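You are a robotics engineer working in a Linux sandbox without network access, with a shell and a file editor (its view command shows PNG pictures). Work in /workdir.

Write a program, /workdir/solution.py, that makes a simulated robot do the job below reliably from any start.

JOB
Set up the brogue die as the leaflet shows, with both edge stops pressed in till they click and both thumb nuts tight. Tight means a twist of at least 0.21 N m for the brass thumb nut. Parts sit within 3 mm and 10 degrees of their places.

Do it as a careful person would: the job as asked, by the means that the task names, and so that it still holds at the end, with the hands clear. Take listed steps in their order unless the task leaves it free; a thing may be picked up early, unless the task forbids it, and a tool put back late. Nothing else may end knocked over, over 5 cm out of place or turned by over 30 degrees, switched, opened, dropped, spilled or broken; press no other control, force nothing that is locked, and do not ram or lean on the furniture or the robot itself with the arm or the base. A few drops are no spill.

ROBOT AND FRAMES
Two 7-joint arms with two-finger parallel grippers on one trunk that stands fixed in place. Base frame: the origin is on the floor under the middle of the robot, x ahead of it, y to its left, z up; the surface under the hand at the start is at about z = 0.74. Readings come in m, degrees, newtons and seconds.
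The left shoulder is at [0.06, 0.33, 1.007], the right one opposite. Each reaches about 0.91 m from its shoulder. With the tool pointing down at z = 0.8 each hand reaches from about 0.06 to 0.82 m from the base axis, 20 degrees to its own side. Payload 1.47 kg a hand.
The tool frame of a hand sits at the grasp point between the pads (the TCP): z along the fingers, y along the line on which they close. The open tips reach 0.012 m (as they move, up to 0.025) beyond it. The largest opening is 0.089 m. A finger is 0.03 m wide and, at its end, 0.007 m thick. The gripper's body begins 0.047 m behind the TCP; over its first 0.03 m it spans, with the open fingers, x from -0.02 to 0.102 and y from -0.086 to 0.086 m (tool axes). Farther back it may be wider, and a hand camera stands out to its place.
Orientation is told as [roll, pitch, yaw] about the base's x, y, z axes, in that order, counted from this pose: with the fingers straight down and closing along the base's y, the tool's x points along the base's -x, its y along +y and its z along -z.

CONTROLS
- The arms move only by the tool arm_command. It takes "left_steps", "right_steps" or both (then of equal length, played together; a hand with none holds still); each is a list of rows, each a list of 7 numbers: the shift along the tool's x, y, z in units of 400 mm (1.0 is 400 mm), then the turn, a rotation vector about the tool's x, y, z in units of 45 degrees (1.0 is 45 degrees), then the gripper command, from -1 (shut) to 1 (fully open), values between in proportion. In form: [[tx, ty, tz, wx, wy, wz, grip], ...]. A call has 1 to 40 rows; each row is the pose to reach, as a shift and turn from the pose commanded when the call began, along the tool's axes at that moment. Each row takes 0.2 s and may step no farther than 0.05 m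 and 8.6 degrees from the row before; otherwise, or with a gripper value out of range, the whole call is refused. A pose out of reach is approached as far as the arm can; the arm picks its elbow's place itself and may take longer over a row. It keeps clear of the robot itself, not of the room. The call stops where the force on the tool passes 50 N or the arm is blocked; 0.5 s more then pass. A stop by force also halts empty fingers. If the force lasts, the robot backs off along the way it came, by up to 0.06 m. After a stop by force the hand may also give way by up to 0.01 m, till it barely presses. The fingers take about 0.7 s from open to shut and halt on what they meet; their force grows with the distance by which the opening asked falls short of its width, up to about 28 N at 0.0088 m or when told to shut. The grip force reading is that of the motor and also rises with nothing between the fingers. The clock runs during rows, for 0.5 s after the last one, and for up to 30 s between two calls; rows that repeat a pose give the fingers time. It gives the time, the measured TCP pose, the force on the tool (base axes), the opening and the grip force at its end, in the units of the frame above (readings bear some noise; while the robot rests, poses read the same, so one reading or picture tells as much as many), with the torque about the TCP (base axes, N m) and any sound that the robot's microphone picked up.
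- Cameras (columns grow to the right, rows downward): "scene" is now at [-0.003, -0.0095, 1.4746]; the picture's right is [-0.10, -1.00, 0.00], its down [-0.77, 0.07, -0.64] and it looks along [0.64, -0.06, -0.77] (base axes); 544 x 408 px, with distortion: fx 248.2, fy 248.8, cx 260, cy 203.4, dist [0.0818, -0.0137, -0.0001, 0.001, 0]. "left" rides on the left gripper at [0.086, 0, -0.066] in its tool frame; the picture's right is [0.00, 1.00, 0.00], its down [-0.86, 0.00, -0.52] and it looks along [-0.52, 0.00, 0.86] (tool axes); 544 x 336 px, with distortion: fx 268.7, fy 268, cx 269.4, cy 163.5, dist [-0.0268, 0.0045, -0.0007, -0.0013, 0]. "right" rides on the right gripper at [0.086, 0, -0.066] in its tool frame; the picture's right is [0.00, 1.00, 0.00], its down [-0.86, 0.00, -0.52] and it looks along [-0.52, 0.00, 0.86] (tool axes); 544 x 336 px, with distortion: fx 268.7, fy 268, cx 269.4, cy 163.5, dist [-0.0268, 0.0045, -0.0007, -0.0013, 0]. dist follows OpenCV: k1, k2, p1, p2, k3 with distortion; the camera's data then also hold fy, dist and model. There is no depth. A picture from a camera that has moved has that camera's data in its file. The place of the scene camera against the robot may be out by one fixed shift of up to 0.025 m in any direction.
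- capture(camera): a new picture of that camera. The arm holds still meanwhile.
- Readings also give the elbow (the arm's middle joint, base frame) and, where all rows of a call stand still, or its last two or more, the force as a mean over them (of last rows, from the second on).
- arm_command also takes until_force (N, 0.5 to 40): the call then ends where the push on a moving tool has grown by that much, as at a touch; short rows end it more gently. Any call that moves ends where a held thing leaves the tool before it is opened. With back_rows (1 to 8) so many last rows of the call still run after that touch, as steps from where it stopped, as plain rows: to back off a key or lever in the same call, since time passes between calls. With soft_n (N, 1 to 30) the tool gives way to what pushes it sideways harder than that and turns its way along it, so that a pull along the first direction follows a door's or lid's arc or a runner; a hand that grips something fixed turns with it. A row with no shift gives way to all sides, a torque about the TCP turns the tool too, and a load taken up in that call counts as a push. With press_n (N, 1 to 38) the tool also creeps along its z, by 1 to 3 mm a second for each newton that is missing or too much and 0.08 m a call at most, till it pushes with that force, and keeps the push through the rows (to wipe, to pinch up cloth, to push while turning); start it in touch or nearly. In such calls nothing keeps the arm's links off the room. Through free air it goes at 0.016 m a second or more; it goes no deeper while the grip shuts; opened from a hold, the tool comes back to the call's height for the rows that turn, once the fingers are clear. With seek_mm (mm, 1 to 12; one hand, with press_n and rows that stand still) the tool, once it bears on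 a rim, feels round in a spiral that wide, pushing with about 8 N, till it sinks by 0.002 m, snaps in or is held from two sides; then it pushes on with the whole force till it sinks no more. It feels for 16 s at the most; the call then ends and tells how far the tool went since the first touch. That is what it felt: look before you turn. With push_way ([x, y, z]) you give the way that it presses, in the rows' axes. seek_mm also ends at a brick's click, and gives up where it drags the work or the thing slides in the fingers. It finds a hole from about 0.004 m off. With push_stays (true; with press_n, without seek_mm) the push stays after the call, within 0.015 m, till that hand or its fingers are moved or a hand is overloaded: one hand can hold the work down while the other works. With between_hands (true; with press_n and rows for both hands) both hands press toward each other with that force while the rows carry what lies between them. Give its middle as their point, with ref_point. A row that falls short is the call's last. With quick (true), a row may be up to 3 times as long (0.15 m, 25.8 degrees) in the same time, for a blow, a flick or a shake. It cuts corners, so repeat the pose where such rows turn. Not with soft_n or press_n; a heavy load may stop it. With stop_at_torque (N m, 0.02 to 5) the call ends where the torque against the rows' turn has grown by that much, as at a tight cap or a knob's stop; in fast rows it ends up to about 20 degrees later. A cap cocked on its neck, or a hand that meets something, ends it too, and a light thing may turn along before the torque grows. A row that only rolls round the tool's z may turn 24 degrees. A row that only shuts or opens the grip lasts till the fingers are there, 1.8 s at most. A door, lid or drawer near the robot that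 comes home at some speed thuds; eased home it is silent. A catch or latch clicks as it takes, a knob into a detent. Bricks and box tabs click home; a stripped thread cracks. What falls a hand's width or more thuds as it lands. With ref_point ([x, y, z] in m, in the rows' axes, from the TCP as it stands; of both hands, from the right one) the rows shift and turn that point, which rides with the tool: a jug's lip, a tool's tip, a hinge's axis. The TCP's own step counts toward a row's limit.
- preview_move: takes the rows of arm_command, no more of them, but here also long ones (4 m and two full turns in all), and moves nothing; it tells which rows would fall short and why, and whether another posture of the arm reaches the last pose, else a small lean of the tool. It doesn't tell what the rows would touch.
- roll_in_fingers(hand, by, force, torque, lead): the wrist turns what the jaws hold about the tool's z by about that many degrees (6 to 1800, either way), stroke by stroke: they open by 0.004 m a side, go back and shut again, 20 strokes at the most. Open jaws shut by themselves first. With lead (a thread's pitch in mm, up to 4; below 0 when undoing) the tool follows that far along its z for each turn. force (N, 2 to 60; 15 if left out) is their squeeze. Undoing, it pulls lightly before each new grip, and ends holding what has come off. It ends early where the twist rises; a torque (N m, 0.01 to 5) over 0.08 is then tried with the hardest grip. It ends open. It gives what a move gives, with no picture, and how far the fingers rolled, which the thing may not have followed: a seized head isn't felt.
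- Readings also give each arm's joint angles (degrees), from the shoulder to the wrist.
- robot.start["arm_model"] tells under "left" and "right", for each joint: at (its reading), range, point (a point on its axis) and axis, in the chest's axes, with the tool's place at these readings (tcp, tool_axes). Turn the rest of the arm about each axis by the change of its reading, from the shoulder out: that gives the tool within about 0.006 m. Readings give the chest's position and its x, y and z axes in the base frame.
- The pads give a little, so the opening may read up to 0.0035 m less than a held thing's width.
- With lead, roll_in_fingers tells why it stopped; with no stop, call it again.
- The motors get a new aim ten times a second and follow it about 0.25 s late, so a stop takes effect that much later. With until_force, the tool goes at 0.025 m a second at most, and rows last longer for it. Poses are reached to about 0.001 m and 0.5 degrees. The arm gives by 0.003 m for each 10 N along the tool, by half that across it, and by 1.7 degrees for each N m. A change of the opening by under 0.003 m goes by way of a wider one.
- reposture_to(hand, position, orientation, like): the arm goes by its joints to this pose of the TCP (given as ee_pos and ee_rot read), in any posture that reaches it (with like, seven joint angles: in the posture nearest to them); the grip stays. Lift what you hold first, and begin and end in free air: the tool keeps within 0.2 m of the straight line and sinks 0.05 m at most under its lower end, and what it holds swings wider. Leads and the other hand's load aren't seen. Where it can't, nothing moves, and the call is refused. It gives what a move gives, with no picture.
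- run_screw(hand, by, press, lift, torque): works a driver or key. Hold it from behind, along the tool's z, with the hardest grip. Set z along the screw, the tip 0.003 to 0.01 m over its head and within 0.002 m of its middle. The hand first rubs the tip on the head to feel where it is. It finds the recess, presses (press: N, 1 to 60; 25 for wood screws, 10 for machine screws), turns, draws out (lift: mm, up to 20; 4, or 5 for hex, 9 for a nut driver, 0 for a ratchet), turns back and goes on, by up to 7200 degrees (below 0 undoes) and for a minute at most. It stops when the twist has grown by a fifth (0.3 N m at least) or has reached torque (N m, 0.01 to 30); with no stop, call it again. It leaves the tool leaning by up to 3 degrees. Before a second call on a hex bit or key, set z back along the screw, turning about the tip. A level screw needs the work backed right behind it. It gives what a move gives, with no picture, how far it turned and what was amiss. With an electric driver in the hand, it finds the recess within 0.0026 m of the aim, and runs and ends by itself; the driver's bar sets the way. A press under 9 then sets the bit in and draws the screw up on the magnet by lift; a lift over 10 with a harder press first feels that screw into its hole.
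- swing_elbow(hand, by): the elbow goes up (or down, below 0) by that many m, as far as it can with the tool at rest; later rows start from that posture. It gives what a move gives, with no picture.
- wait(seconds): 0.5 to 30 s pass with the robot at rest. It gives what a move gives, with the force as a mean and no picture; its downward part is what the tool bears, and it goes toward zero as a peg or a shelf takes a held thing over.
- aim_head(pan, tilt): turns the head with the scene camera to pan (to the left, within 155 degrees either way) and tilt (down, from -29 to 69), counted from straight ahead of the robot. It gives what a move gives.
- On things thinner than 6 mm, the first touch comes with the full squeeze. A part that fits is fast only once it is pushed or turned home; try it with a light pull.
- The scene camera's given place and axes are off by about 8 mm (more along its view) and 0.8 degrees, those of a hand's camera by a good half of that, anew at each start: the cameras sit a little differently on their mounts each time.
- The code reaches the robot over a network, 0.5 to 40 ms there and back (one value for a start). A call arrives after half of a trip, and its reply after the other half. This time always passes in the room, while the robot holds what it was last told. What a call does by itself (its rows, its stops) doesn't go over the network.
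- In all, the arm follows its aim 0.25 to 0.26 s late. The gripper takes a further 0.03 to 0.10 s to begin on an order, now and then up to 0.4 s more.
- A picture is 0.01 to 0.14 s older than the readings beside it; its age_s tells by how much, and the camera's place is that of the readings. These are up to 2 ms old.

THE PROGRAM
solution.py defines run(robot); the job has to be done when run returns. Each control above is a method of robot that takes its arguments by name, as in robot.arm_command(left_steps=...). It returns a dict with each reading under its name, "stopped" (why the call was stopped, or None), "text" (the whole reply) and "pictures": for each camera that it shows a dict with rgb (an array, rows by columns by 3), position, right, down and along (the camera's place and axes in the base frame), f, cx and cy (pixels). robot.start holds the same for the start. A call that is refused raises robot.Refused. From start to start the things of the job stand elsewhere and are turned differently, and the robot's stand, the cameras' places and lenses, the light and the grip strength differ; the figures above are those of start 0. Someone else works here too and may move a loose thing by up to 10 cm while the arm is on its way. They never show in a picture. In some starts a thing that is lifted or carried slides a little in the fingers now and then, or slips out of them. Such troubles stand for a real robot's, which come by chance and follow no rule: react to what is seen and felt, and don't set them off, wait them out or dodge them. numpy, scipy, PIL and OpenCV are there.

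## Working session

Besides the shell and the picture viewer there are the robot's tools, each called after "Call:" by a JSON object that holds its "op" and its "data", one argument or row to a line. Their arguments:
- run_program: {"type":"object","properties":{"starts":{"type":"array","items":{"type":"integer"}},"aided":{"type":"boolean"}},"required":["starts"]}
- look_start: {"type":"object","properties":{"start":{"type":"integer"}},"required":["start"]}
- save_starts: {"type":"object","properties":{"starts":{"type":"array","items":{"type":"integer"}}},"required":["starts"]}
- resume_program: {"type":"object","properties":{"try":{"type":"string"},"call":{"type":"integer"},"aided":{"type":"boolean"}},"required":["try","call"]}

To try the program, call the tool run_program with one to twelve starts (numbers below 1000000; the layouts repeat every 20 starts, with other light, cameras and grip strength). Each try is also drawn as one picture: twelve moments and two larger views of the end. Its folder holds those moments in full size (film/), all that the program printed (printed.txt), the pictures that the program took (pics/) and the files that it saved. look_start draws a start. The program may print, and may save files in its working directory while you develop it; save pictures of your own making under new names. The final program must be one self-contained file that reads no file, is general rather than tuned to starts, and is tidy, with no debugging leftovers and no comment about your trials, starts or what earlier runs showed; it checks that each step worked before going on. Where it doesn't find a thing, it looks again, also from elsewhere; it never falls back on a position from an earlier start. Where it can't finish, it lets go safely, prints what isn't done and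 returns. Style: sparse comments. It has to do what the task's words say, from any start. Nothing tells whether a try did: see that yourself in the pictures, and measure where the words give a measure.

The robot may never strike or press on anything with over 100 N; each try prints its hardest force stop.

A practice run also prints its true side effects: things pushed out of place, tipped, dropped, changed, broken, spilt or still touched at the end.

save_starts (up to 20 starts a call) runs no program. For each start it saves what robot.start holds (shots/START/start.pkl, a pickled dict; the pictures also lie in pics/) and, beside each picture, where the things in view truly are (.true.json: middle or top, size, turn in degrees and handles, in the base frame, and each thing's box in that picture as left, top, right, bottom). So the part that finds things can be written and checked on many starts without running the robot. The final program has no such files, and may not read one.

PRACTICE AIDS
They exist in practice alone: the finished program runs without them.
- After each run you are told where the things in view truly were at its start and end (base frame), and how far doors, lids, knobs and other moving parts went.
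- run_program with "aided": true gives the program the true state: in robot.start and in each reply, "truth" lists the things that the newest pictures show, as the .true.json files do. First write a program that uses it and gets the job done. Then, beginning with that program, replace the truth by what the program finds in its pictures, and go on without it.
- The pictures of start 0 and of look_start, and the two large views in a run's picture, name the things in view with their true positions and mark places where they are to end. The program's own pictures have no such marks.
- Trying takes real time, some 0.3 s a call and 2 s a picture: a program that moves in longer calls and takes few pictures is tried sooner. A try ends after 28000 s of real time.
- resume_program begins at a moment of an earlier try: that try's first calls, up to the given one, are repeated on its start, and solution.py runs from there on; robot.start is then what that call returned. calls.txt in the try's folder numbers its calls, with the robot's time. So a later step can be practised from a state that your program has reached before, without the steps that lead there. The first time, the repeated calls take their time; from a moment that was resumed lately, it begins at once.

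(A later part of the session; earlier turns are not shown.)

```bash
cd /workdir; cat src/c_sight.py
```

```text
def wood_colour(views, die):
    """The board's colour in this camera, against which all colours are judged."""
    points = die.world(np.array([[(x, y, BOARD) for y in range(-100, 101, 5)] for x in (-70, -60, -50, 70, 80)]) * MM)
    return np.median(np.concatenate([view.sample(points)[view.sees(points)] for view in views]), 0)


def disc(size):
    return cv2.getStructuringElement(cv2.MORPH_ELLIPSE, (size, size))


def likeness(view, colour):
    """How much each pixel looks like that colour, from 0 to 1. Steel and black are told from what is round them."""
    rgb = cv2.GaussianBlur(view.rgb.astype(np.float32), (0, 0), 0.6)
    logs = np.log((rgb + 4) / (view.wood + 4))
    green, blue = logs[..., 1] - logs[..., 0], logs[..., 2] - logs[..., 0]
    glare = ramp(rgb[..., 1], 210, 230) * ramp(rgb[..., 1] - rgb[..., 2], 40, 65)
    gold = np.maximum(glare, ramp(2.3 * green - blue, 0.15, 0.45) * ramp(-blue, 0.15, 0.45))
    red = ramp(-green, 0.3, 0.7) * ramp(blue - green, -0.5, -0.2)
    plain = (1 - gold) * (1 - red) * ramp(blue, 1.5, 1.1)
    if colour in ("gold", "red"):
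        return gold if colour == "gold" else red
    ground = cv2.medianBlur(view.rgb, 35 if colour == "steel" else 61) + 4.0
    tint = np.log(ground[..., 2] / ground[..., 0] * (view.wood[0] + 4) / (view.wood[2] + 4))
    shade = np.log(ground.max(2) / (rgb.max(2) + 4))
    # On wood only the hue counts, as a shadow would pass for a part.
    on_wood, off_wood = ramp(blue - tint, 0.1, 0.22), ramp(tint, 0.25, 0.45)
    if colour == "black":
        return plain * np.maximum(on_wood * ramp(shade, 0.2, 0.5), ramp(shade, 0.9 - 0.55 * off_wood, 1.3 - 0.55 * off_wood))
    on_blue = ramp(tint - blue, 0.3, 0.5) * (tint > 1.1)
    steel = np.max([on_wood, off_wood * ramp(np.abs(shade), 0.07, 0.25), on_blue], 0)
    return cv2.morphologyEx(plain * steel, cv2.MORPH_CLOSE, disc(5))


def outline(kind, middles, axes, eye, sunk):
    """Silhouette points of the kind at many poses, their outward normals and the length that each stands for."""
    knots, radii = np.array(kind.profile, float).T * MM
    radii = radii * (1.08 if kind.flats else 1)
    step = (kind.length - sunk) / 10
    heights = sunk + step * (np.arange(20) // 2 + 0.5)
    axes, sight = axes[:, None], unit(middles - eye)[:, None]
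    side = unit(np.cross(axes + 1e-6, sight))
    sides = side * np.resize([1, -1], (20, 1))
    flanks = sides * np.interp(heights, knots, radii)[:, None] + axes * heights[:, None]

    turn = np.radians(np.arange(15, 360, 30))[:, None]
    facing = (axes * sight).sum(-1, keepdims=True)
    ways = np.abs(facing) * side * np.cos(turn) + np.cross(sight, side) * np.sin(turn)
    along = (unit(ways) * axes).sum(-1, keepdims=True)
    knots = np.maximum(knots, sunk)
    rim = (along * knots + np.sqrt(1.000001 - along ** 2) * radii).argmax(-1)
    radials = side * np.cos(turn) + np.sign(facing) * np.cross(axes, side) * np.sin(turn)
    ends = radials * radii[rim, None] + axes * knots[rim, None]

    points = np.concatenate([flanks, ends], 1) + middles[:, None] - axes * kind.length / 2
    lengths = np.c_[np.sqrt(1.000001 - facing[:, 0] ** 2) * np.full(20, step),
                    np.linalg.norm(ways, axis=-1) * radii[rim] * np.pi / 6]
    normals = np.concatenate([sides, unit(ways)], 1)
    return points - normals * kind.fringe * MM, normals, lengths


def climb(rate, start, spread, rounds=10):
    """Cross-entropy search for the best-rated vector near `start`."""
    random, spread = np.random.default_rng(0), np.array(spread, float)
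    for _ in range(rounds):
        trials = start + random.normal(size=(100, len(start))) * spread
        trials[0] = start
        elite = trials[np.argsort(rate(trials))[-10:]]
        start, spread = elite.mean(0), 0.3 * spread + 0.7 * elite.std(0)
    return start, rate(start[None])[0]


class Relief:
    """Heights in mm over the bench, in cells of 1 mm in the die's frame."""
    CORNER, SIZE = np.array([-450, -750]), np.array([800, 1300])

    def __init__(self, die):
        self.die, self.heights = die, np.full(self.SIZE, BENCH, np.float32)

    def cells(self, points):
        local = self.die.local(points) / MM
        return np.clip(np.rint(local[..., :2] - self.CORNER).astype(np.int32), 0, self.SIZE - 1), local[..., 2]

    def add(self, points):
        """Raises the cells under a convex body to its top."""
        cells, z = self.cells(np.reshape(points, (-1, 3)))
        low, high = cells.min(0), cells.max(0) + 1
        mask = cv2.fillConvexPoly(np.zeros(high - low, np.uint8), cv2.convexHull((cells - low)[:, ::-1].copy()), 1)
        patch = self.heights[low[0]:high[0], low[1]:high[1]]
        patch[mask > 0] = np.maximum(patch[mask > 0], z.max())

    def widened(self, mm):
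        wide = Relief(self.die)
        wide.heights = (cv2.dilate if mm > 0 else cv2.erode)(self.heights, disc(2 * abs(mm) + 1))
        return wide

    def gaps(self, points):
        """How far the points are above it, mm."""
        cells, z = self.cells(points)
        return z - self.heights[cells[..., 0], cells[..., 1]]

    def hit(self, view, pixels, lift):
        """Where the pixels' rays come down to `lift` over it."""
        points = np.stack([view.on_level(pixels, self.die.at(0, 0, z)[2] + lift) for z in range(36, BENCH - 3, -2)])
        return points[(self.gaps(points) * MM <= lift + 0.1 * MM).argmax(0), np.arange(len(pixels))]


class Scene:
    """The die's frame, the fixed things round it, and the parts as last seen."""

    def __init__(self, die):
        self.die, self.parts = die, []
        self.misses = []  # parts as they were believed to lie when the fingers missed them
        self.clutter = np.zeros((0, 3))  # holes, labels and shadows that look like steel

    def of(self, kind, *states):
        return [part for part in self.parts if part.kind is kind and (not states or part.state in states)]

    def occupant(self, hole, without=None):
        return any(part is not without and part.state != "loose" and part.kind.store and
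                   apart(part.frame.origin, self.die.at(*hole)) < 3 * MM for part in self.parts)

    def free_seats(self, kind):
        taken = [part.frame.origin for part in self.of(kind, "seated")]
        return [seat for seat in kind.seats if all(apart(point, self.die.at(*seat)) > 3 * MM for point in taken)]

    def home(self, kind, seat):
        return self.die.within(*seat, kind.home, kind.headings[0] if kind.flats else 0)

    def sockets(self, kind, without):
        """The ways in which a part of the kind can stand in a free hole or on a free stud."""
        for host in [host for host in PUNCHES if host.thickness >= kind.thickness] if kind in PUNCHES else [kind]:
            for seat in self.free_seats(host):
                yield Part(kind, self.home(host, seat), "seated" if host is kind and kind is not STOP else "loose")
                if kind in (SPRING, NUT):
                    yield Part(kind, self.die.within(*seat, PLATE_TOP), "seated" if kind is NUT else "loose")
            for hole in host.store:
                if not self.occupant(hole, without):
                    yield Part(kind, self.die.within(*hole, BOARD), "stored")

    def doubt(self, part):
        return MISS_DOUBT * sum(miss.kind is part.kind and apart(miss.middle, part.middle) < 12 * MM
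                                for miss in self.misses)

    def box(self, x0, x1, y0, y1, top, bottom=BENCH):
        corners = (x0, y0), (x1, y0), (x1, y1), (x0, y1)
        return self.die.world(np.array([[(*corner, z) for corner in corners] for z in (bottom, top)]) * MM)

    def studs(self):
        return [self.box(x - 4, x + 4, y - 4, y + 4, STUD_TOP, 0) for x, y in STUDS]

    def ground(self, without=None):
        """What a part can lie on."""
        relief = Relief(self.die)
        for block in BLOCKS.values():
            relief.add(self.box(*block))
        for plate in self.of(PLATE):
            if plate is not without:
                relief.add(plate.rings())
        return relief

    def obstacles(self, without=None):
        relief = self.ground(without)
        for body in self.studs() + [piece for part in self.parts if part is not without for piece in part.pieces()]:
            relief.add(body)
        foot = max([LEAFLET_X] + [self.die.local(part.middle)[0] / MM + 24 for part in self.parts])
        for x in range(0, 100, 4):
            relief.add(self.box(foot + x, 350, -330, 330, BENCH + 3.7 * (x + 4)))
        return relief

    def note_clutter(self, views):
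        ground = self.ground()
        cells = np.stack(np.meshgrid(*map(np.arange, Relief.SIZE), indexing="ij"), -1)
        points = self.die.world(np.dstack([cells + Relief.CORNER, ground.heights]) * MM)
        alike, seen = 0, 0
        for view in views:
            clear = self.clear_pixels(view, SMALL, None).astype(np.float32)
            weight = view.sees(points) * view.sample(points, clear)
            alike += weight * view.sample(points, np.maximum(likeness(view, "steel"), likeness(view, "black")))
            seen += weight
        fixed = np.ones(Relief.SIZE, bool)
        for plate in self.of(PLATE):
            fixed &= np.any(np.abs(plate.frame.local(points)[..., :2]) > [140 * MM, 37 * MM], -1)
        self.clutter = points[fixed & (seen > 0.5) & (alike > 0.45 * seen)]

    def clear_pixels(self, view, kind, without):
        """The pixels that show neither the fingers nor a known thing that could pass for the kind."""
        mask = np.ones(view.rgb.shape[:2], np.uint8)

        def cover(points):
            points = np.reshape(points, (-1, 3))
            if view.sees(points, -40).any():
                cv2.fillConvexPoly(mask, cv2.convexHull(np.rint(view.pixels(points)).astype(np.int32)), 0)

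        y, z = view.opening / 2, tip_reach(view.opening) * MM
        for sign in (1, -1):
            cover(view.hand.world(list(product((-16 * MM, 16 * MM), (sign * (y - MM), sign * (y + 9 * MM)),
                                               (z - 42 * MM, z + MM)))))
            cover(view.hand.world(list(product((-16 * MM, 16 * MM), (sign * y, sign * (y + 34 * MM)),
                                               (-50 * MM, z - 28 * MM)))))
        hidden = PUNCHES if self.of(PLATE, "seated") else ()
        for part in self.parts:
            alike = part.kind.colour == kind.colour or kind.drab and part.kind is not PLATE
            for piece in part.pieces() if alike and part is not without and part.kind not in hidden else ():
                cover(piece)
        # Side faces are dark, and the die's front bears a yellow label.
        blocks = [self.box(-36, -35, -50, 50, 0, BOARD)]
        if kind.drab:
            for stud in self.studs():
                cover(stud)
            for plate, (x, y, _, radius) in product(self.of(PLATE), PLATE_PATTERN):
                cover(plate.frame.world([y, x, PLATE.length] + radius * spokes(12)))
            columns, rows = np.rint(view.pixels(self.clutter[view.sees(self.clutter)])).astype(int).T
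            mask[rows, columns] = 0
            blocks = [self.box(*BLOCKS[name], BOARD) for name in ("die", "rack", "holder")]
            blocks += [self.box(*BLOCKS["board"])] + [plate.rings() for plate in self.of(PLATE)]
        for block in blocks:
            for a, b in zip(block.swapaxes(0, 1), np.roll(block.swapaxes(0, 1), -1, 0)):
                if np.cross(b[0] - a[0], UP) @ (view.position - a[0]) > 0:
                    posts = np.linspace(a, b, 9)
                    for piece in zip(posts, posts[1:]):
                        cover(piece)
        return cv2.erode(mask, disc(3))


class Finder:
    """Fits the silhouette of one kind of part to some pictures. `without` is the known part that may be the one."""

    def __init__(self, scene, kind, views, without=None):
        self.scene, self.kind, self.views, self.without = scene, kind, views, without
        self.ground = scene.ground(without).widened(-2)
        self.maps = [np.dstack([likeness(view, kind.colour), scene.clear_pixels(view, kind, without),
                                cv2.GaussianBlur(np.log(view.rgb[..., ::2] + 12.0), (0, 0), 0.6)]).astype(np.float32)
                     for view in views]

    def rate(self, poses, sunk=0.0, offsets=(0.8, 2.0)):
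        """Likeness just inside the silhouette less that just outside; poses are rows of middle and axis."""
        total, seen, whole = 0, 0, 0
        for view, image in zip(self.views, self.maps):
            points, normals, lengths = outline(self.kind, poses[:, :3], unit(poses[:, 3:]), view.position, sunk)
            for offset in offsets:
                inner, outer = (view.sample(points + normals * side * offset * MM, image) for side in (-1, 1))
                weights = lengths * np.clip(inner[..., 1] * outer[..., 1], 0, 1)
                contrast = inner[..., 0] - outer[..., 0]
                if self.kind.drab and offset < 1:
                    tangents = np.cross(unit(points - view.position), normals) * offset * MM
                    across = np.linalg.norm((inner - outer)[..., 2:], axis=-1)
                    along = np.linalg.norm((view.sample(points + tangents, image)
                                            - view.sample(points - tangents, image))[..., 2:], axis=-1)
                    contrast = 1.3 * (across - along) / (across + along + 0.1) * (0.4 + 0.6 * inner[..., 0])
                total += (weights * contrast).sum(1)
                seen, whole = seen + weights.sum(1), whole + lengths.sum(1)
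        return total / np.maximum(seen, 0.65 * whole)

    def gapes(self, mouth):
        """Whether all pictures show the hole at that point dark and empty."""
        ring = spokes(12)[None] * MM
        return all(np.median(view.sample(mouth + 2.2 * ring).max(-1))
                   < 0.44 * np.median(view.sample(mouth + 7.5 * ring).max(-1)) for view in self.views)

    def bore(self, poses):
        """How dark the middle of the nearer end is against the face round it."""
        axes, turn = unit(poses[:, None, 3:]), np.radians(np.arange(0, 360, 45))[:, None]
        side = unit(np.cross(axes + 1e-6, UP))
        radials, total = side * np.cos(turn) + np.cross(axes, side) * np.sin(turn), 0
        for view, image in zip(self.views, self.maps):
            facing = np.sign((axes * (view.position - poses[:, None, :3])).sum(-1, keepdims=True))
            end = poses[:, None, :3] + axes * facing * self.kind.length / 2
            inner, outer = (view.sample(end + radials * radius * MM, image)[..., 2] for radius in (2.5, 5.5))
            total += ramp(outer - inner, 0, 0.5).mean(1)
        return total / len(self.views)

    def fit(self, poses):
        poses = self.resting(poses)
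        return 0.75 * self.rate(poses) + 0.25 * self.bore(poses) if self.kind is NUT else self.rate(poses)

    def skirts(self, part):
        """Whether the part lies along a step, whose shadow can pass for steel."""
        side = unit(np.cross(part.frame.axes[:, 2], UP)) * 11 * MM
        ends = part.frame.world([[0, 0, 0], UP * part.kind.length])
        return np.all(np.abs(self.ground.gaps(ends + side) - self.ground.gaps(ends - side)) > 3)

    def score(self, part):
        sunk = max(0, -self.ground.gaps(part.frame.origin)) * MM if part.stands else 0
        if self.kind is SMALL and sunk > 10 * MM and self.gapes(part.frame.origin + UP * sunk):
            return 0
        return self.rate(np.r_[part.middle, part.frame.axes[:, 2]][None], sunk, (1.5, 2.5))[0]

    def resting(self, poses):
        """The poses, raised or lowered till they touch what is under them."""
        heights = np.unique(np.r_[np.array(self.kind.profile)[:, 0], np.arange(0, self.kind.length / MM, 4)])
        axes = unit(poses[:, 3:])
        side = unit(np.cross(axes + [1e-6, 0, 0], UP))
        radials = np.stack([side, -side, np.cross(axes, side), np.cross(side, axes)], 1)[:, :, None]
        points = (poses[:, None, None, :3] + axes[:, None, None] * (heights[:, None] * MM - self.kind.length / 2)
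                  + radials * self.kind.width(heights)[:, None] / 2)
        return np.c_[poses[:, :3] - UP * self.ground.gaps(points).min((1, 2))[:, None] * MM, axes]

    def guesses(self, near, radius):
        """Standing and lying poses behind the pixels of the part's colour."""
        lying = spokes(24)[:12 if self.kind is SPRING else 24]
        poses = [np.zeros((0, 6))]
        for view, image in zip(self.views, self.maps):
            cores = cv2.blur(image[..., 0] * image[..., 1], (3, 3)) > 0.6
            pixels = np.argwhere(cores[::3, ::3])[:, ::-1] * 3.0
            for axes, lift in ((lying, self.kind.thickness / 2), ([UP, -UP][:1 + (self.kind is NUT)], self.kind.length / 2)):
                middles = self.ground.hit(view, pixels, lift) if len(pixels) else np.zeros((0, 3))
                x, y, _ = self.scene.die.local(middles).T / MM
                keep = (apart(middles, near) < radius) & (x < 215) & (y > -420) & (y < 400)
                poses += [np.c_[middles[keep], np.tile(axis, (keep.sum(), 1))] for axis in axes]
        return np.concatenate(poses)

    def fits(self, near, radius):
        """The best-fitting poses and their scores. A slanting one takes two pictures to tell."""
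        poses, fits = self.guesses(near, radius), []
        if not len(poses):
            return fits
        batches = np.array_split(poses, len(poses) // 3000 + 1)
        scores = np.concatenate([self.rate(batch, offsets=(2.5,)) for batch in batches])

        def refine(start, spread, rounds, doubt=0.0):
            pose, score = climb(self.fit, start, [2 * MM, 2 * MM, 0, *spread], rounds)
            overturned = self.kind is NUT and unit(pose[3:])[2] < 0.3
            fits.append((self.resting(pose[None])[0], score - doubt - 2 * SLANT_DOUBT * overturned))

        while scores.max() > 0.15 and len(fits) < 20:
            start = poses[scores.argmax()]
            scores[(np.linalg.norm(poses[:, :3] - start[:3], axis=1) < 9 * MM) & (poses[:, 3:] @ start[3:] > 0.8)] = 0
            refine(start, np.array([0.12, 0.12, 0]) * (start[5] == 0), 7)
        for start, _ in sorted(fits, key=lambda fit: -fit[1])[:3 * (len(self.views) > 1)]:
            for way in (1, -1):
                refine(start * [1, 1, 1, way, way, way], [0.3, 0.3, 0.3], 16, SLANT_DOUBT)
        if fits and self.kind is NUT and len(self.views) > 1:
            middle = max(fits, key=lambda fit: fit[1])[0][:3]
            for turn in range(0, 360, 60):
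                refine(np.r_[middle, spin(UP * turn) @ unit([1, 0, 1])], [0.2, 0.2, 0.2], 12, SLANT_DOUBT)
        return fits

    def find(self, near, radius):
        """The parts within `radius` of `near`, the likeliest first."""
        found = [Part.along(self.kind, pose[:3], unit(pose[3:]), score) for pose, score in self.fits(near, radius)]
        for part in self.scene.sockets(self.kind, self.without):
            if apart(part.middle, near) < radius:
                part.score = 1.15 * self.score(part)
                found.append(part)
        for part in found:
            part.score -= self.scene.doubt(part) + EDGE_DOUBT * (self.kind.drab and self.skirts(part))
        parts = []
        for part in sorted(found, key=lambda part: -part.score):
            if all(apart(part.middle, other.middle) > 16 * MM for other in parts):
                parts.append(part)
        return parts


def find_plate(views, die):
    """The stripper plate, from its holes."""
    for top, first in product((-4, -14, -28, 8, 22, PLATE_TOP, 46), views):
        frame = find_pattern(first, PLATE_PATTERN, die.at(0, 0, top)[2], True)
        for _ in range(3 if frame else 0):
            sightings = [(view, *measure_holes(view, frame, PLATE_PATTERN, 2.5 * MM)) for view in views]
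            if sum(len(points) for _, points, _ in sightings) < 6:
                break
            fit = least_squares(lambda v: np.concatenate(
                [(view.pixels(frame.moved(v[:3], v[3:]).world(points)) - pixels).ravel()
                 for view, points, pixels in sightings] + [v[3:5] / 8]), np.zeros(6), loss="soft_l1", f_scale=0.3)
            frame = frame.moved(fit.x[:3], fit.x[3:])
        else:
            if frame and np.median(np.abs(fit.fun)) < 0.4:
                return [Part(PLATE, frame.within(0, 0, -PLATE.length / MM, 90), score=1)]
    return []
```

```bash
cd /workdir; cat src/d_arm.py; cat src/e_plan.py
```

```text
@lru_cache(maxsize=None)
def hand_points(opening):
    """Points that fill the fingers, and the rest of the hand, in the tool frame."""
    def fill(boxes, step):
        points = np.concatenate([list(product(*[np.linspace(a, b, int(np.ceil((b - a) / step)) + 1) for a, b in box]))
                                 for box in boxes])
        return np.r_[points, points * [1, -1, 1]] * MM

    y, z = opening / MM / 2, tip_reach(opening)
    fingers = [((-PAD_HALF, PAD_HALF), (y, y + 6.5), (z - 38, z)), ((-8, 8), (y + 6.5, y + 12.5), (z - 38, z - 7))]
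    rest = [((-8, 8), (y + 6, y + 22), (-47, z - 30)), ((-8, 8), (y + 6, 55 + y / 2), (-47, -30)),
            ((-20, 20), (0, 60 + y / 2), (-77, -47)), ((20, 102), (0, 20), (-87, -47)),
            ((-42, 42), (0, 30), (-287, -77)), ((-25, 25), (30, 55), (-287, -77)),
            ((-58, 58), (0, 40), (-287, -215))]
    return fill(fingers, 3.5), fill(rest, 12)


class Arm:
    """One arm, moved in the base frame. `aim` is the pose last commanded, from which rows count."""

    def __init__(self, robot, side):
        self.robot, self.side, self.reading = robot, side, robot.start
        self.sign = 1 if side == "left" else -1
        chest = np.array(robot.start["chest axes"]).T
        self.shoulder = robot.start["chest position"] + chest @ robot.start["arm_model"][side]["point"][0]
        self.rest = Frame(self.shoulder + [0.34, self.sign * 0.08, 0.06], tool(0))
        self.camera = self.pose.local(robot.start["pictures"][side]["position"])
        self.mount, self.wood = np.zeros(6), None
        self.aim, self.opening = self.pose, OPEN
        self.load = None  # the held part's foot in the tool frame
        self.clicked = False
        self.other = None

    @property
    def pose(self):
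        angles = Rotation.from_euler("xyz", self.reading[self.side + "_ee_rot"], degrees=True)
        return Frame(self.reading[self.side + "_ee_pos"], angles.as_matrix() @ np.diag([-1.0, 1.0, -1.0]))

    @property
    def width(self):
        return self.reading[self.side + "_grip_width"]

    @property
    def joints(self):
        return np.array(self.reading[self.side + "_joint angles"])

    @property
    def parked(self):
        return np.linalg.norm(self.aim.origin - self.rest.origin) < 20 * MM

    @property
    def stopped(self):
        return self.reading["stopped"] or ""

    def facing(self, point):
        return bearing(point - self.shoulder)

    def stretch(self, pose):
        """Distance from the shoulder to the wrist's middle at this pose."""
        along = pose.axes[:, 2]
        offset = pose.origin - 0.247 * along - self.shoulder
        return np.hypot(offset @ along, np.linalg.norm(offset - (offset @ along) * along) - 0.076)

    def strain(self, pose):
        """How awkward the pose is for this arm; infinite where it is out of reach."""
        stretch, turn = self.stretch(pose), abs(wrap(heading_of(pose.axes) - self.facing(pose.origin)))
        across = -self.sign * pose.origin[1]
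        if not 0.25 < stretch < 0.634 or turn > 150 or across > 0.29:
            return np.inf
        return 25 * ramp(stretch, 0.58, 0.634) + 15 * ramp(stretch, 0.38, 0.25) + 30 * ramp(across, 0, 0.29) + turn / 10

    def rows(self, poses):
        """The poses as rows that count from the aim."""
        grip = 2 * self.opening / OPEN - 1
        return {self.side + "_steps": np.array([[*self.aim.local(pose.origin) / 0.4,
                                                 *angle(self.aim.axes, pose.axes) / 45, grip] for pose in poses]).tolist()}

    def play(self, poses, **options):
        """Runs through the poses; False if the arm was stopped or fell short."""
        for first in range(0, len(poses), 40):
            start, chunk = self.aim, poses[first:first + 40]
            self.reading = self.robot.arm_command(**self.rows(chunk), **options)
            self.aim = chunk[-1]
            trace(self, len(chunk), options)
            self.clicked |= bool(re.search(r"heard.*(snap|click)", self.reading["text"]))
            short = "out of reach" in self.reading["text"]
            if "row's line" in self.stopped:
                way = unit(self.aim.origin - start.origin)
                self.aim = Frame(start.origin + way * (way @ (self.pose.origin - start.origin)), self.aim.axes)
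            elif self.stopped or short or "seek_mm" in options:
                self.aim = self.pose
            if self.load is not None and (self.width < 2.5 * MM or "left the tool" in self.stopped):
                raise Mishap("it slipped out of the fingers")
            if self.stopped or short:
                return False
        return True

    def line(self, start, goal, step=45, turn_step=8):
        """Poses from start to goal that turn the way round which the last joint allows."""
        begin, end = (self.facing(p.origin) + wrap(heading_of(p.axes) - self.facing(p.origin)) for p in (start, goal))
        rest = angle(start.axes, spin(UP * (begin - end)) @ goal.axes)
        turn = np.linalg.norm(start.axes @ rest + UP * (end - begin))
        count = int(max(np.linalg.norm(goal.origin - start.origin) / (step * MM), turn / turn_step)) + 1
        return [Frame(start.origin + (goal.origin - start.origin) * t,
                      spin(UP * (end - begin) * t) @ start.axes @ spin(rest * t))
                for t in np.arange(1, count + 1) / count]

    def move(self, goal, step=45):
        """Goes straight to the goal and comes to rest there."""
        return self.play(self.line(self.aim, goal, step) + [goal] * 2)

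    def lower(self, mm, force=8):
        """Goes straight down; False if it touched something."""
        return self.play(self.line(self.aim, self.aim.raised(-mm), 4), until_force=force)

    def overhead(self, pose, load):
        """The pose, high enough for the hand and its load to pass over everything on the bench."""
        drop = max(32 * MM, 0 if load is None else np.linalg.norm(load) + 3 * MM)
        high = pose.raised(max(0, CRUISE_Z + drop - pose.origin[2]) / MM)
        inward = unit((self.shoulder - pose.origin) * [1, 1, 0])
        return high.moved(inward * np.clip(self.stretch(high) - 0.63, 0, 0.02) / MM)

    def miss(self, goal):
        """How far the load's foot, or else the TCP, is from where it would be at the goal, mm."""
        point = np.zeros(3) if self.load is None else self.load
        return np.linalg.norm(self.pose.world(point) - goal.world(point)) / MM

    def settle(self, goal, tolerance, slant=1.0):
        """Takes out what the arm fell short of the goal."""
        if np.linalg.norm(angle(self.pose.axes, goal.axes)) > slant:
            self.aim = self.pose
        elif self.miss(goal) > tolerance:
            point = np.zeros(3) if self.load is None else self.load
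            self.aim = Frame(self.pose.world(point) - self.aim.axes @ point, self.aim.axes)
        else:
            return
        self.move(goal)

    def travel(self, goal, tolerance=3.0):
        """Goes up, across and down to the goal, the other arm out of the way."""
        if goal is not self.rest:
            self.other.park()
        if self.load is None:
            self.ease()
        for attempt in range(3):
            if attempt:
                self.unfold()
            up, over = self.overhead(self.aim, self.load), self.overhead(goal, self.load)
            poses = []
            for start, end, step in ((self.aim, up, 20), (up, over, 45), (over, goal, 20)):
                if np.linalg.norm(end.origin - start.origin) > 0.1 * MM or not np.allclose(start.axes, end.axes):
                    poses += self.line(start, end, step) + [end]
            if self.play(poses + [goal] * 2):
                self.settle(goal, tolerance)
                if self.miss(goal) < 5:
                    return
        raise Mishap("the arm did not get there")

    def can_follow(self, waypoints):
        self.other.park()
        self.ease()
        poses = [pose for a, b in zip([self.aim] + waypoints, waypoints) for pose in self.line(a, b, 200, 50)]
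        try:
            text = self.robot.preview_move(**self.rows(poses))["text"]
            if "every row" not in text: dbg("preview", text[:200].replace("\n", " "))
            return "every row is in reach" in text
        except self.robot.Refused:
            return True

    def grip(self, opening):
        self.opening = min(opening, OPEN)
        self.play([self.aim] * 2)

    def release(self, opening):
        """Lets go and draws the fingers straight up."""
        self.load = None
        self.grip(opening)
        self.move(self.aim.raised(32), 8)

    def seek(self, mm):
        """Feels round for the hole or stud under the load; True if the load came to be held by it."""
        self.play([self.aim] * 2, press_n=8, seek_mm=mm, push_way=(-UP @ self.aim.axes).tolist())
        return "held from two sides" in self.stopped

    def turn(self, degrees, step, **options):
        """Turns the hand about its own axis, the way a nut tightens."""
        angles = np.linspace(0, degrees, int(abs(degrees) / step) + 2)[1:]
        self.play([self.aim.within(0, 0, 0, turn) for turn in angles], **options)

    def roll(self, degrees):
        """Runs a nut down its thread, and brings the wrist back to the middle of its range."""
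        self.reading = self.robot.roll_in_fingers(hand=self.side, by=degrees, torque=TWIST, lead=PITCH)
        self.aim, self.opening = self.pose, self.width
        trace(self, 0, {})
        self.turn(self.sign * self.joints[6], 15)

    def wring(self):
        """Turns a nut slowly with the hardest grip; True if it took the full twist."""
        self.grip(0)
        self.turn(14, 0.4, stop_at_torque=TWIST)
        return "torque grew" in self.stopped

    def look(self, name=""):
        picture = self.robot.capture(camera=self.side)["pictures"][self.side]
        keep(self, name, picture)
        return View(picture, self.pose, self.camera, self.mount, self.width, self.wood)

    def look_from(self, pose, name=""):
        """A picture from the pose, or from as near to it as the arm gets."""
        self.opening = OPEN
        with suppress(Mishap):
            self.travel(pose)
        return self.look(name)

    def park(self):
        if not self.parked:
            self.travel(self.rest)

    def unfold(self):
        """Takes the posture in which the elbow stays up and the last joint is mid-range."""
        self.move(self.overhead(self.aim, self.load), 20)
        self.move(Frame(self.shoulder + [0.42, 0, 0.04], self.aim.axes))
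        front = Frame(self.shoulder + [0.39, 0, 0.02], tool(0))
        try:
            self.reading = self.robot.reposture_to(hand=self.side, position=front.origin.tolist(),
                                                   orientation=[0.0, 0.0, 180.0], like=[0, 5, 0, 110, 0, 70, 0])
            self.aim = front
            trace(self, -1, {})
        except self.robot.Refused:
            self.move(front)

    def ease(self):
        """Unfolds the arm where its joints have wound up."""
        if np.any(np.abs(self.joints[2::2]) > (60, 85, 125)):
            self.unfold()


@dataclass
class Plan:
    arm: Arm
    part: Part
    spun: Frame      # the part's frame, turned about its axis to face the hand
    target: Frame    # that frame where the part first meets its new place
    hold: Frame      # the hand in that frame
    width: float
    opening: float
    depth: float
    purpose: str     # "seat", "store", "lay" or "shift"


def hold_on(down, lean, anchor, bite, width):
    """The hand in a part's frame, the pads' lowest corner `bite` past the anchor in the direction `down`."""
    axes = tool(0, lean)
    sine, _, cosine = down @ axes
    if cosine < 0.3:
        return None
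    inset = min(bite / max(2 * abs(sine), 1e-6), PAD_HALF)
    pad = np.sign(sine) * (PAD_HALF - inset), 0, tip_reach(width) - (bite - inset * abs(sine)) / cosine
    return Frame((UP * anchor - axes @ pad) * MM, axes)


class Planner:
    """Chooses the arm and the grip with which a part gets to its seat, or else to a place from which it can."""

    def __init__(self, scene, arms, part):
        self.scene, self.arms, self.part, self.kind = scene, arms, part, part.kind
        self.relief = scene.obstacles(part)
        self.tight, self.roomy, self.wide = (self.relief.widened(mm) for mm in (1, 5, 8))

    def crowding(self, pose, *openings):
        cost = 0
        for opening in openings:
            fingers, rest = (pose.world(points) for points in hand_points(round(opening, 4)))
            if self.wide.gaps(rest).min() < 3 or self.tight.gaps(fingers).min() < 0.3:
                return np.inf
            cost = max(cost, 15 * (self.roomy.gaps(fingers).min() < 0))
        return cost

    def holds(self, seating):
        """Ways of gripping as cost, width and hold, with the turned part frames that each can be used in."""
        part, kind = self.part, self.kind
        if part.stands or part.tilt > 170 or kind is PLATE:
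            groups = [[part.frame.within(0, 0, 0, turn) for turn in range(0, 360, kind.flats or 15)]]
        else:
            groups = [[part.frame.within(0, 0, 0, turn)] for turn in (0, 180)]
        for frames in groups:
            down = -UP @ frames[0].axes
            slant = np.degrees(np.arctan2(down[0], -down[2]))
            lying = abs(down[0]) > abs(down[2]) and kind is not PLATE
            down = np.sign(down) * ([1, 0, 0] if lying else UP)
            if seating:
                leans = [(4 * rank, lean) for rank, lean in enumerate(kind.leans)]
            else:
                leans = [(abs(lean - 10) / 10, slant + lean) for lean in (-30, -20, -14, 0, 15, 30, 45, 60, 70)]
            if lying or part.tilt > 90:
                deepest = min(kind.thickness / MM / 2 - 0.6, kind.bite)
                anchors = [(abs(shift), kind.anchors[1] + shift) for shift in ((0, -6, -12) if kind.store else (0,))]
            else:
                deepest, anchors = kind.bite, [(0, kind.anchors[0])]
            for (lean_cost, lean), (anchor_cost, anchor), share in product(leans, anchors, (1, 0.75, 0.5)):
                hold = hold_on(down, lean, anchor, deepest * share, kind.width(anchor))
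                if hold:
                    yield lean_cost + anchor_cost + 80 * (1 - share), kind.width(anchor), hold, frames

    def scoops(self):
        """Like holds, but from any side and on whatever the pads can reach: good only for shifting the part."""
        part, kind, body = self.part, self.kind, self.part.surface()
        floor, upright = body[:, 2].min(), abs(part.tilt - 90) > 80
        anchors = kind.anchors[:1] if upright else np.linspace(4, kind.length / MM - 4, 5)
        for anchor, heading, (lean, slide) in product(anchors, range(0, 360, 15),
                                                      ((0, 0), (0, 12), (0, -12), (25, 0), (45, 0))):
            point = part.frame.at(0, 0, anchor)
            frame, height = Frame([*point[:2], floor], spin(UP * heading)), (point[2] - floor) / MM
            hold = hold_on(-UP, lean, height, min(height - 0.8, kind.bite), kind.width(anchor)).within(slide, 0, 0)
            x, y, z = (frame * hold).local(body).T / MM
            between = y[(np.abs(x) < PAD_HALF + 1) & (z < tip_reach(0) + 1)]
            skew = np.abs(part.frame.axes[:, 2] @ frame.axes)
            cost = 50 * skew[0] * skew[1] + 10 * skew[1] + lean / 5 + 30 * (1 - len(between) / len(y))
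            yield cost, np.ceil(np.ptp(between)) * MM, hold.within(0, between.min() + np.ptp(between) / 2, 0), [frame]

    def choose(self, targets, depth, purpose):
        """The cheapest plan to one of the targets that the arm can follow. After a miss other grips get their turn."""
        options, random = [], np.random.default_rng(len(self.scene.misses))
        for cost, width, hold, frames in self.scoops() if purpose == "shift" else self.holds(purpose == "seat"):
            cost += 120 * self.scene.doubt(self.part) * random.random()
            openings = (10, 6) if self.kind.store or purpose == "shift" else (14, 7)
            for arm in self.arms:
                picks = [(arm.strain(frame * hold) + 12 * rank, width + gap * MM, frame)
                         for frame in frames for rank, gap in enumerate(openings)]
                pick = cheapest(picks, lambda opening, frame: self.crowding(frame * hold, opening, width))
                if pick is None:
                    continue
                places = [(arm.strain(target * hold) + 20 * apart(target.origin, self.part.middle), target)
                          for target in targets]
                # The seats of punches and stops leave less room than the margins ask for.
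                limit = np.inf if purpose != "seat" else 15 if self.kind.store else 100
                place = cheapest(places, lambda target: min(limit, self.crowding(
                    (target * hold).raised(-depth), width, width + release_gap(self.kind))))
                if place:
                    options.append((cost + pick[0] + place[0] + 20 * arm.parked,
                                    Plan(arm, self.part, pick[2], place[1], hold, width, pick[1], depth, purpose)))
        tried = []
        for cost, plan in sorted(options, key=lambda option: option[0]):
            arm, pick, place = plan.arm, plan.spun * plan.hold, plan.target * plan.hold
            tried.append(arm)
            if tried.count(arm) > 10:
                continue
            over = [arm.overhead(pose, plan.hold.origin) for pose in (pick, place)]
            fine = arm.can_follow([over[0], pick, over[0], over[1], place.raised(-depth)])
            dbg("plan", purpose, arm.side, "cost %.0f" % cost, _hl(pick), "->", _hl(place), np.round(self.scene.die.local(plan.target.origin) / MM), "open %.1f" % (plan.opening / MM), len(options), fine)
            if fine:
                return plan
        return None

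    def free_spots(self):
        """Level places with nothing near."""
        high, low = self.relief.widened(35), self.relief.widened(-22)
        for x, y in product((-250, -210, -140, -90), range(-320, 321, 80)):
            point = self.scene.die.at(x, y, 0)
            if high.gaps(point) == low.gaps(point):
                yield x, y, -low.gaps(point)

    def plan(self, seat):
        die, kind = self.scene.die, self.kind
        if kind is PLATE or self.part.stands and self.scene.doubt(self.part) < 2 * MISS_DOUBT:
            plan = self.choose([die.within(*seat, kind.entry, turn) for turn in kind.headings], kind.depth, "seat")
            if plan or kind is PLATE:
                return plan
        spots = sorted(self.free_spots(), key=lambda spot: apart(die.at(*spot), self.part.middle))
        near_side = [spot for spot in spots if spot[0] < -200]
        turns = range(-90, 91, 90 if kind.flats else 30)
        holes = [hole for hole in kind.store if not self.scene.occupant(hole, self.part)]
        lying = [Frame([0, 0, kind.thickness / 2], spin([0, slant, 0])) * Frame(-UP * kind.length / 2, np.eye(3))
                 for slant in (90, -90)]
        drop = 7 if kind is NUT else 0
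        if kind.store:
            stand = [die.within(*hole, BOARD + kind.socket, turn) for hole in holes for turn in turns], 5, "store"
        else:
            stand = [die.within(*spot, turn) for spot in spots for turn in turns], -drop, "lay"
        turn_round = [die.within(*spot, turn) * pose for spot in near_side for turn in (-70, 70) for pose in lying]
        return (self.choose(*stand) or self.choose(turn_round, -drop, "lay")
                or self.choose([die.within(*spot, turn) for spot in near_side[:4] for turn in (-70, 0, 70)], 0, "shift"))


def cheapest(options, extra):
    """The option (cost, ...) that is cheapest with its extra cost, which is only worked out where it can matter."""
    best = None
    for cost, *rest in sorted(options, key=lambda option: option[0]):
        if cost >= (best[0] if best else np.inf):
            break
        cost += extra(*rest)
        if cost < (best[0] if best else np.inf):
            best = cost, *rest
    return best


def release_gap(kind):
    return (3.5 if kind.store else 7) * MM
```

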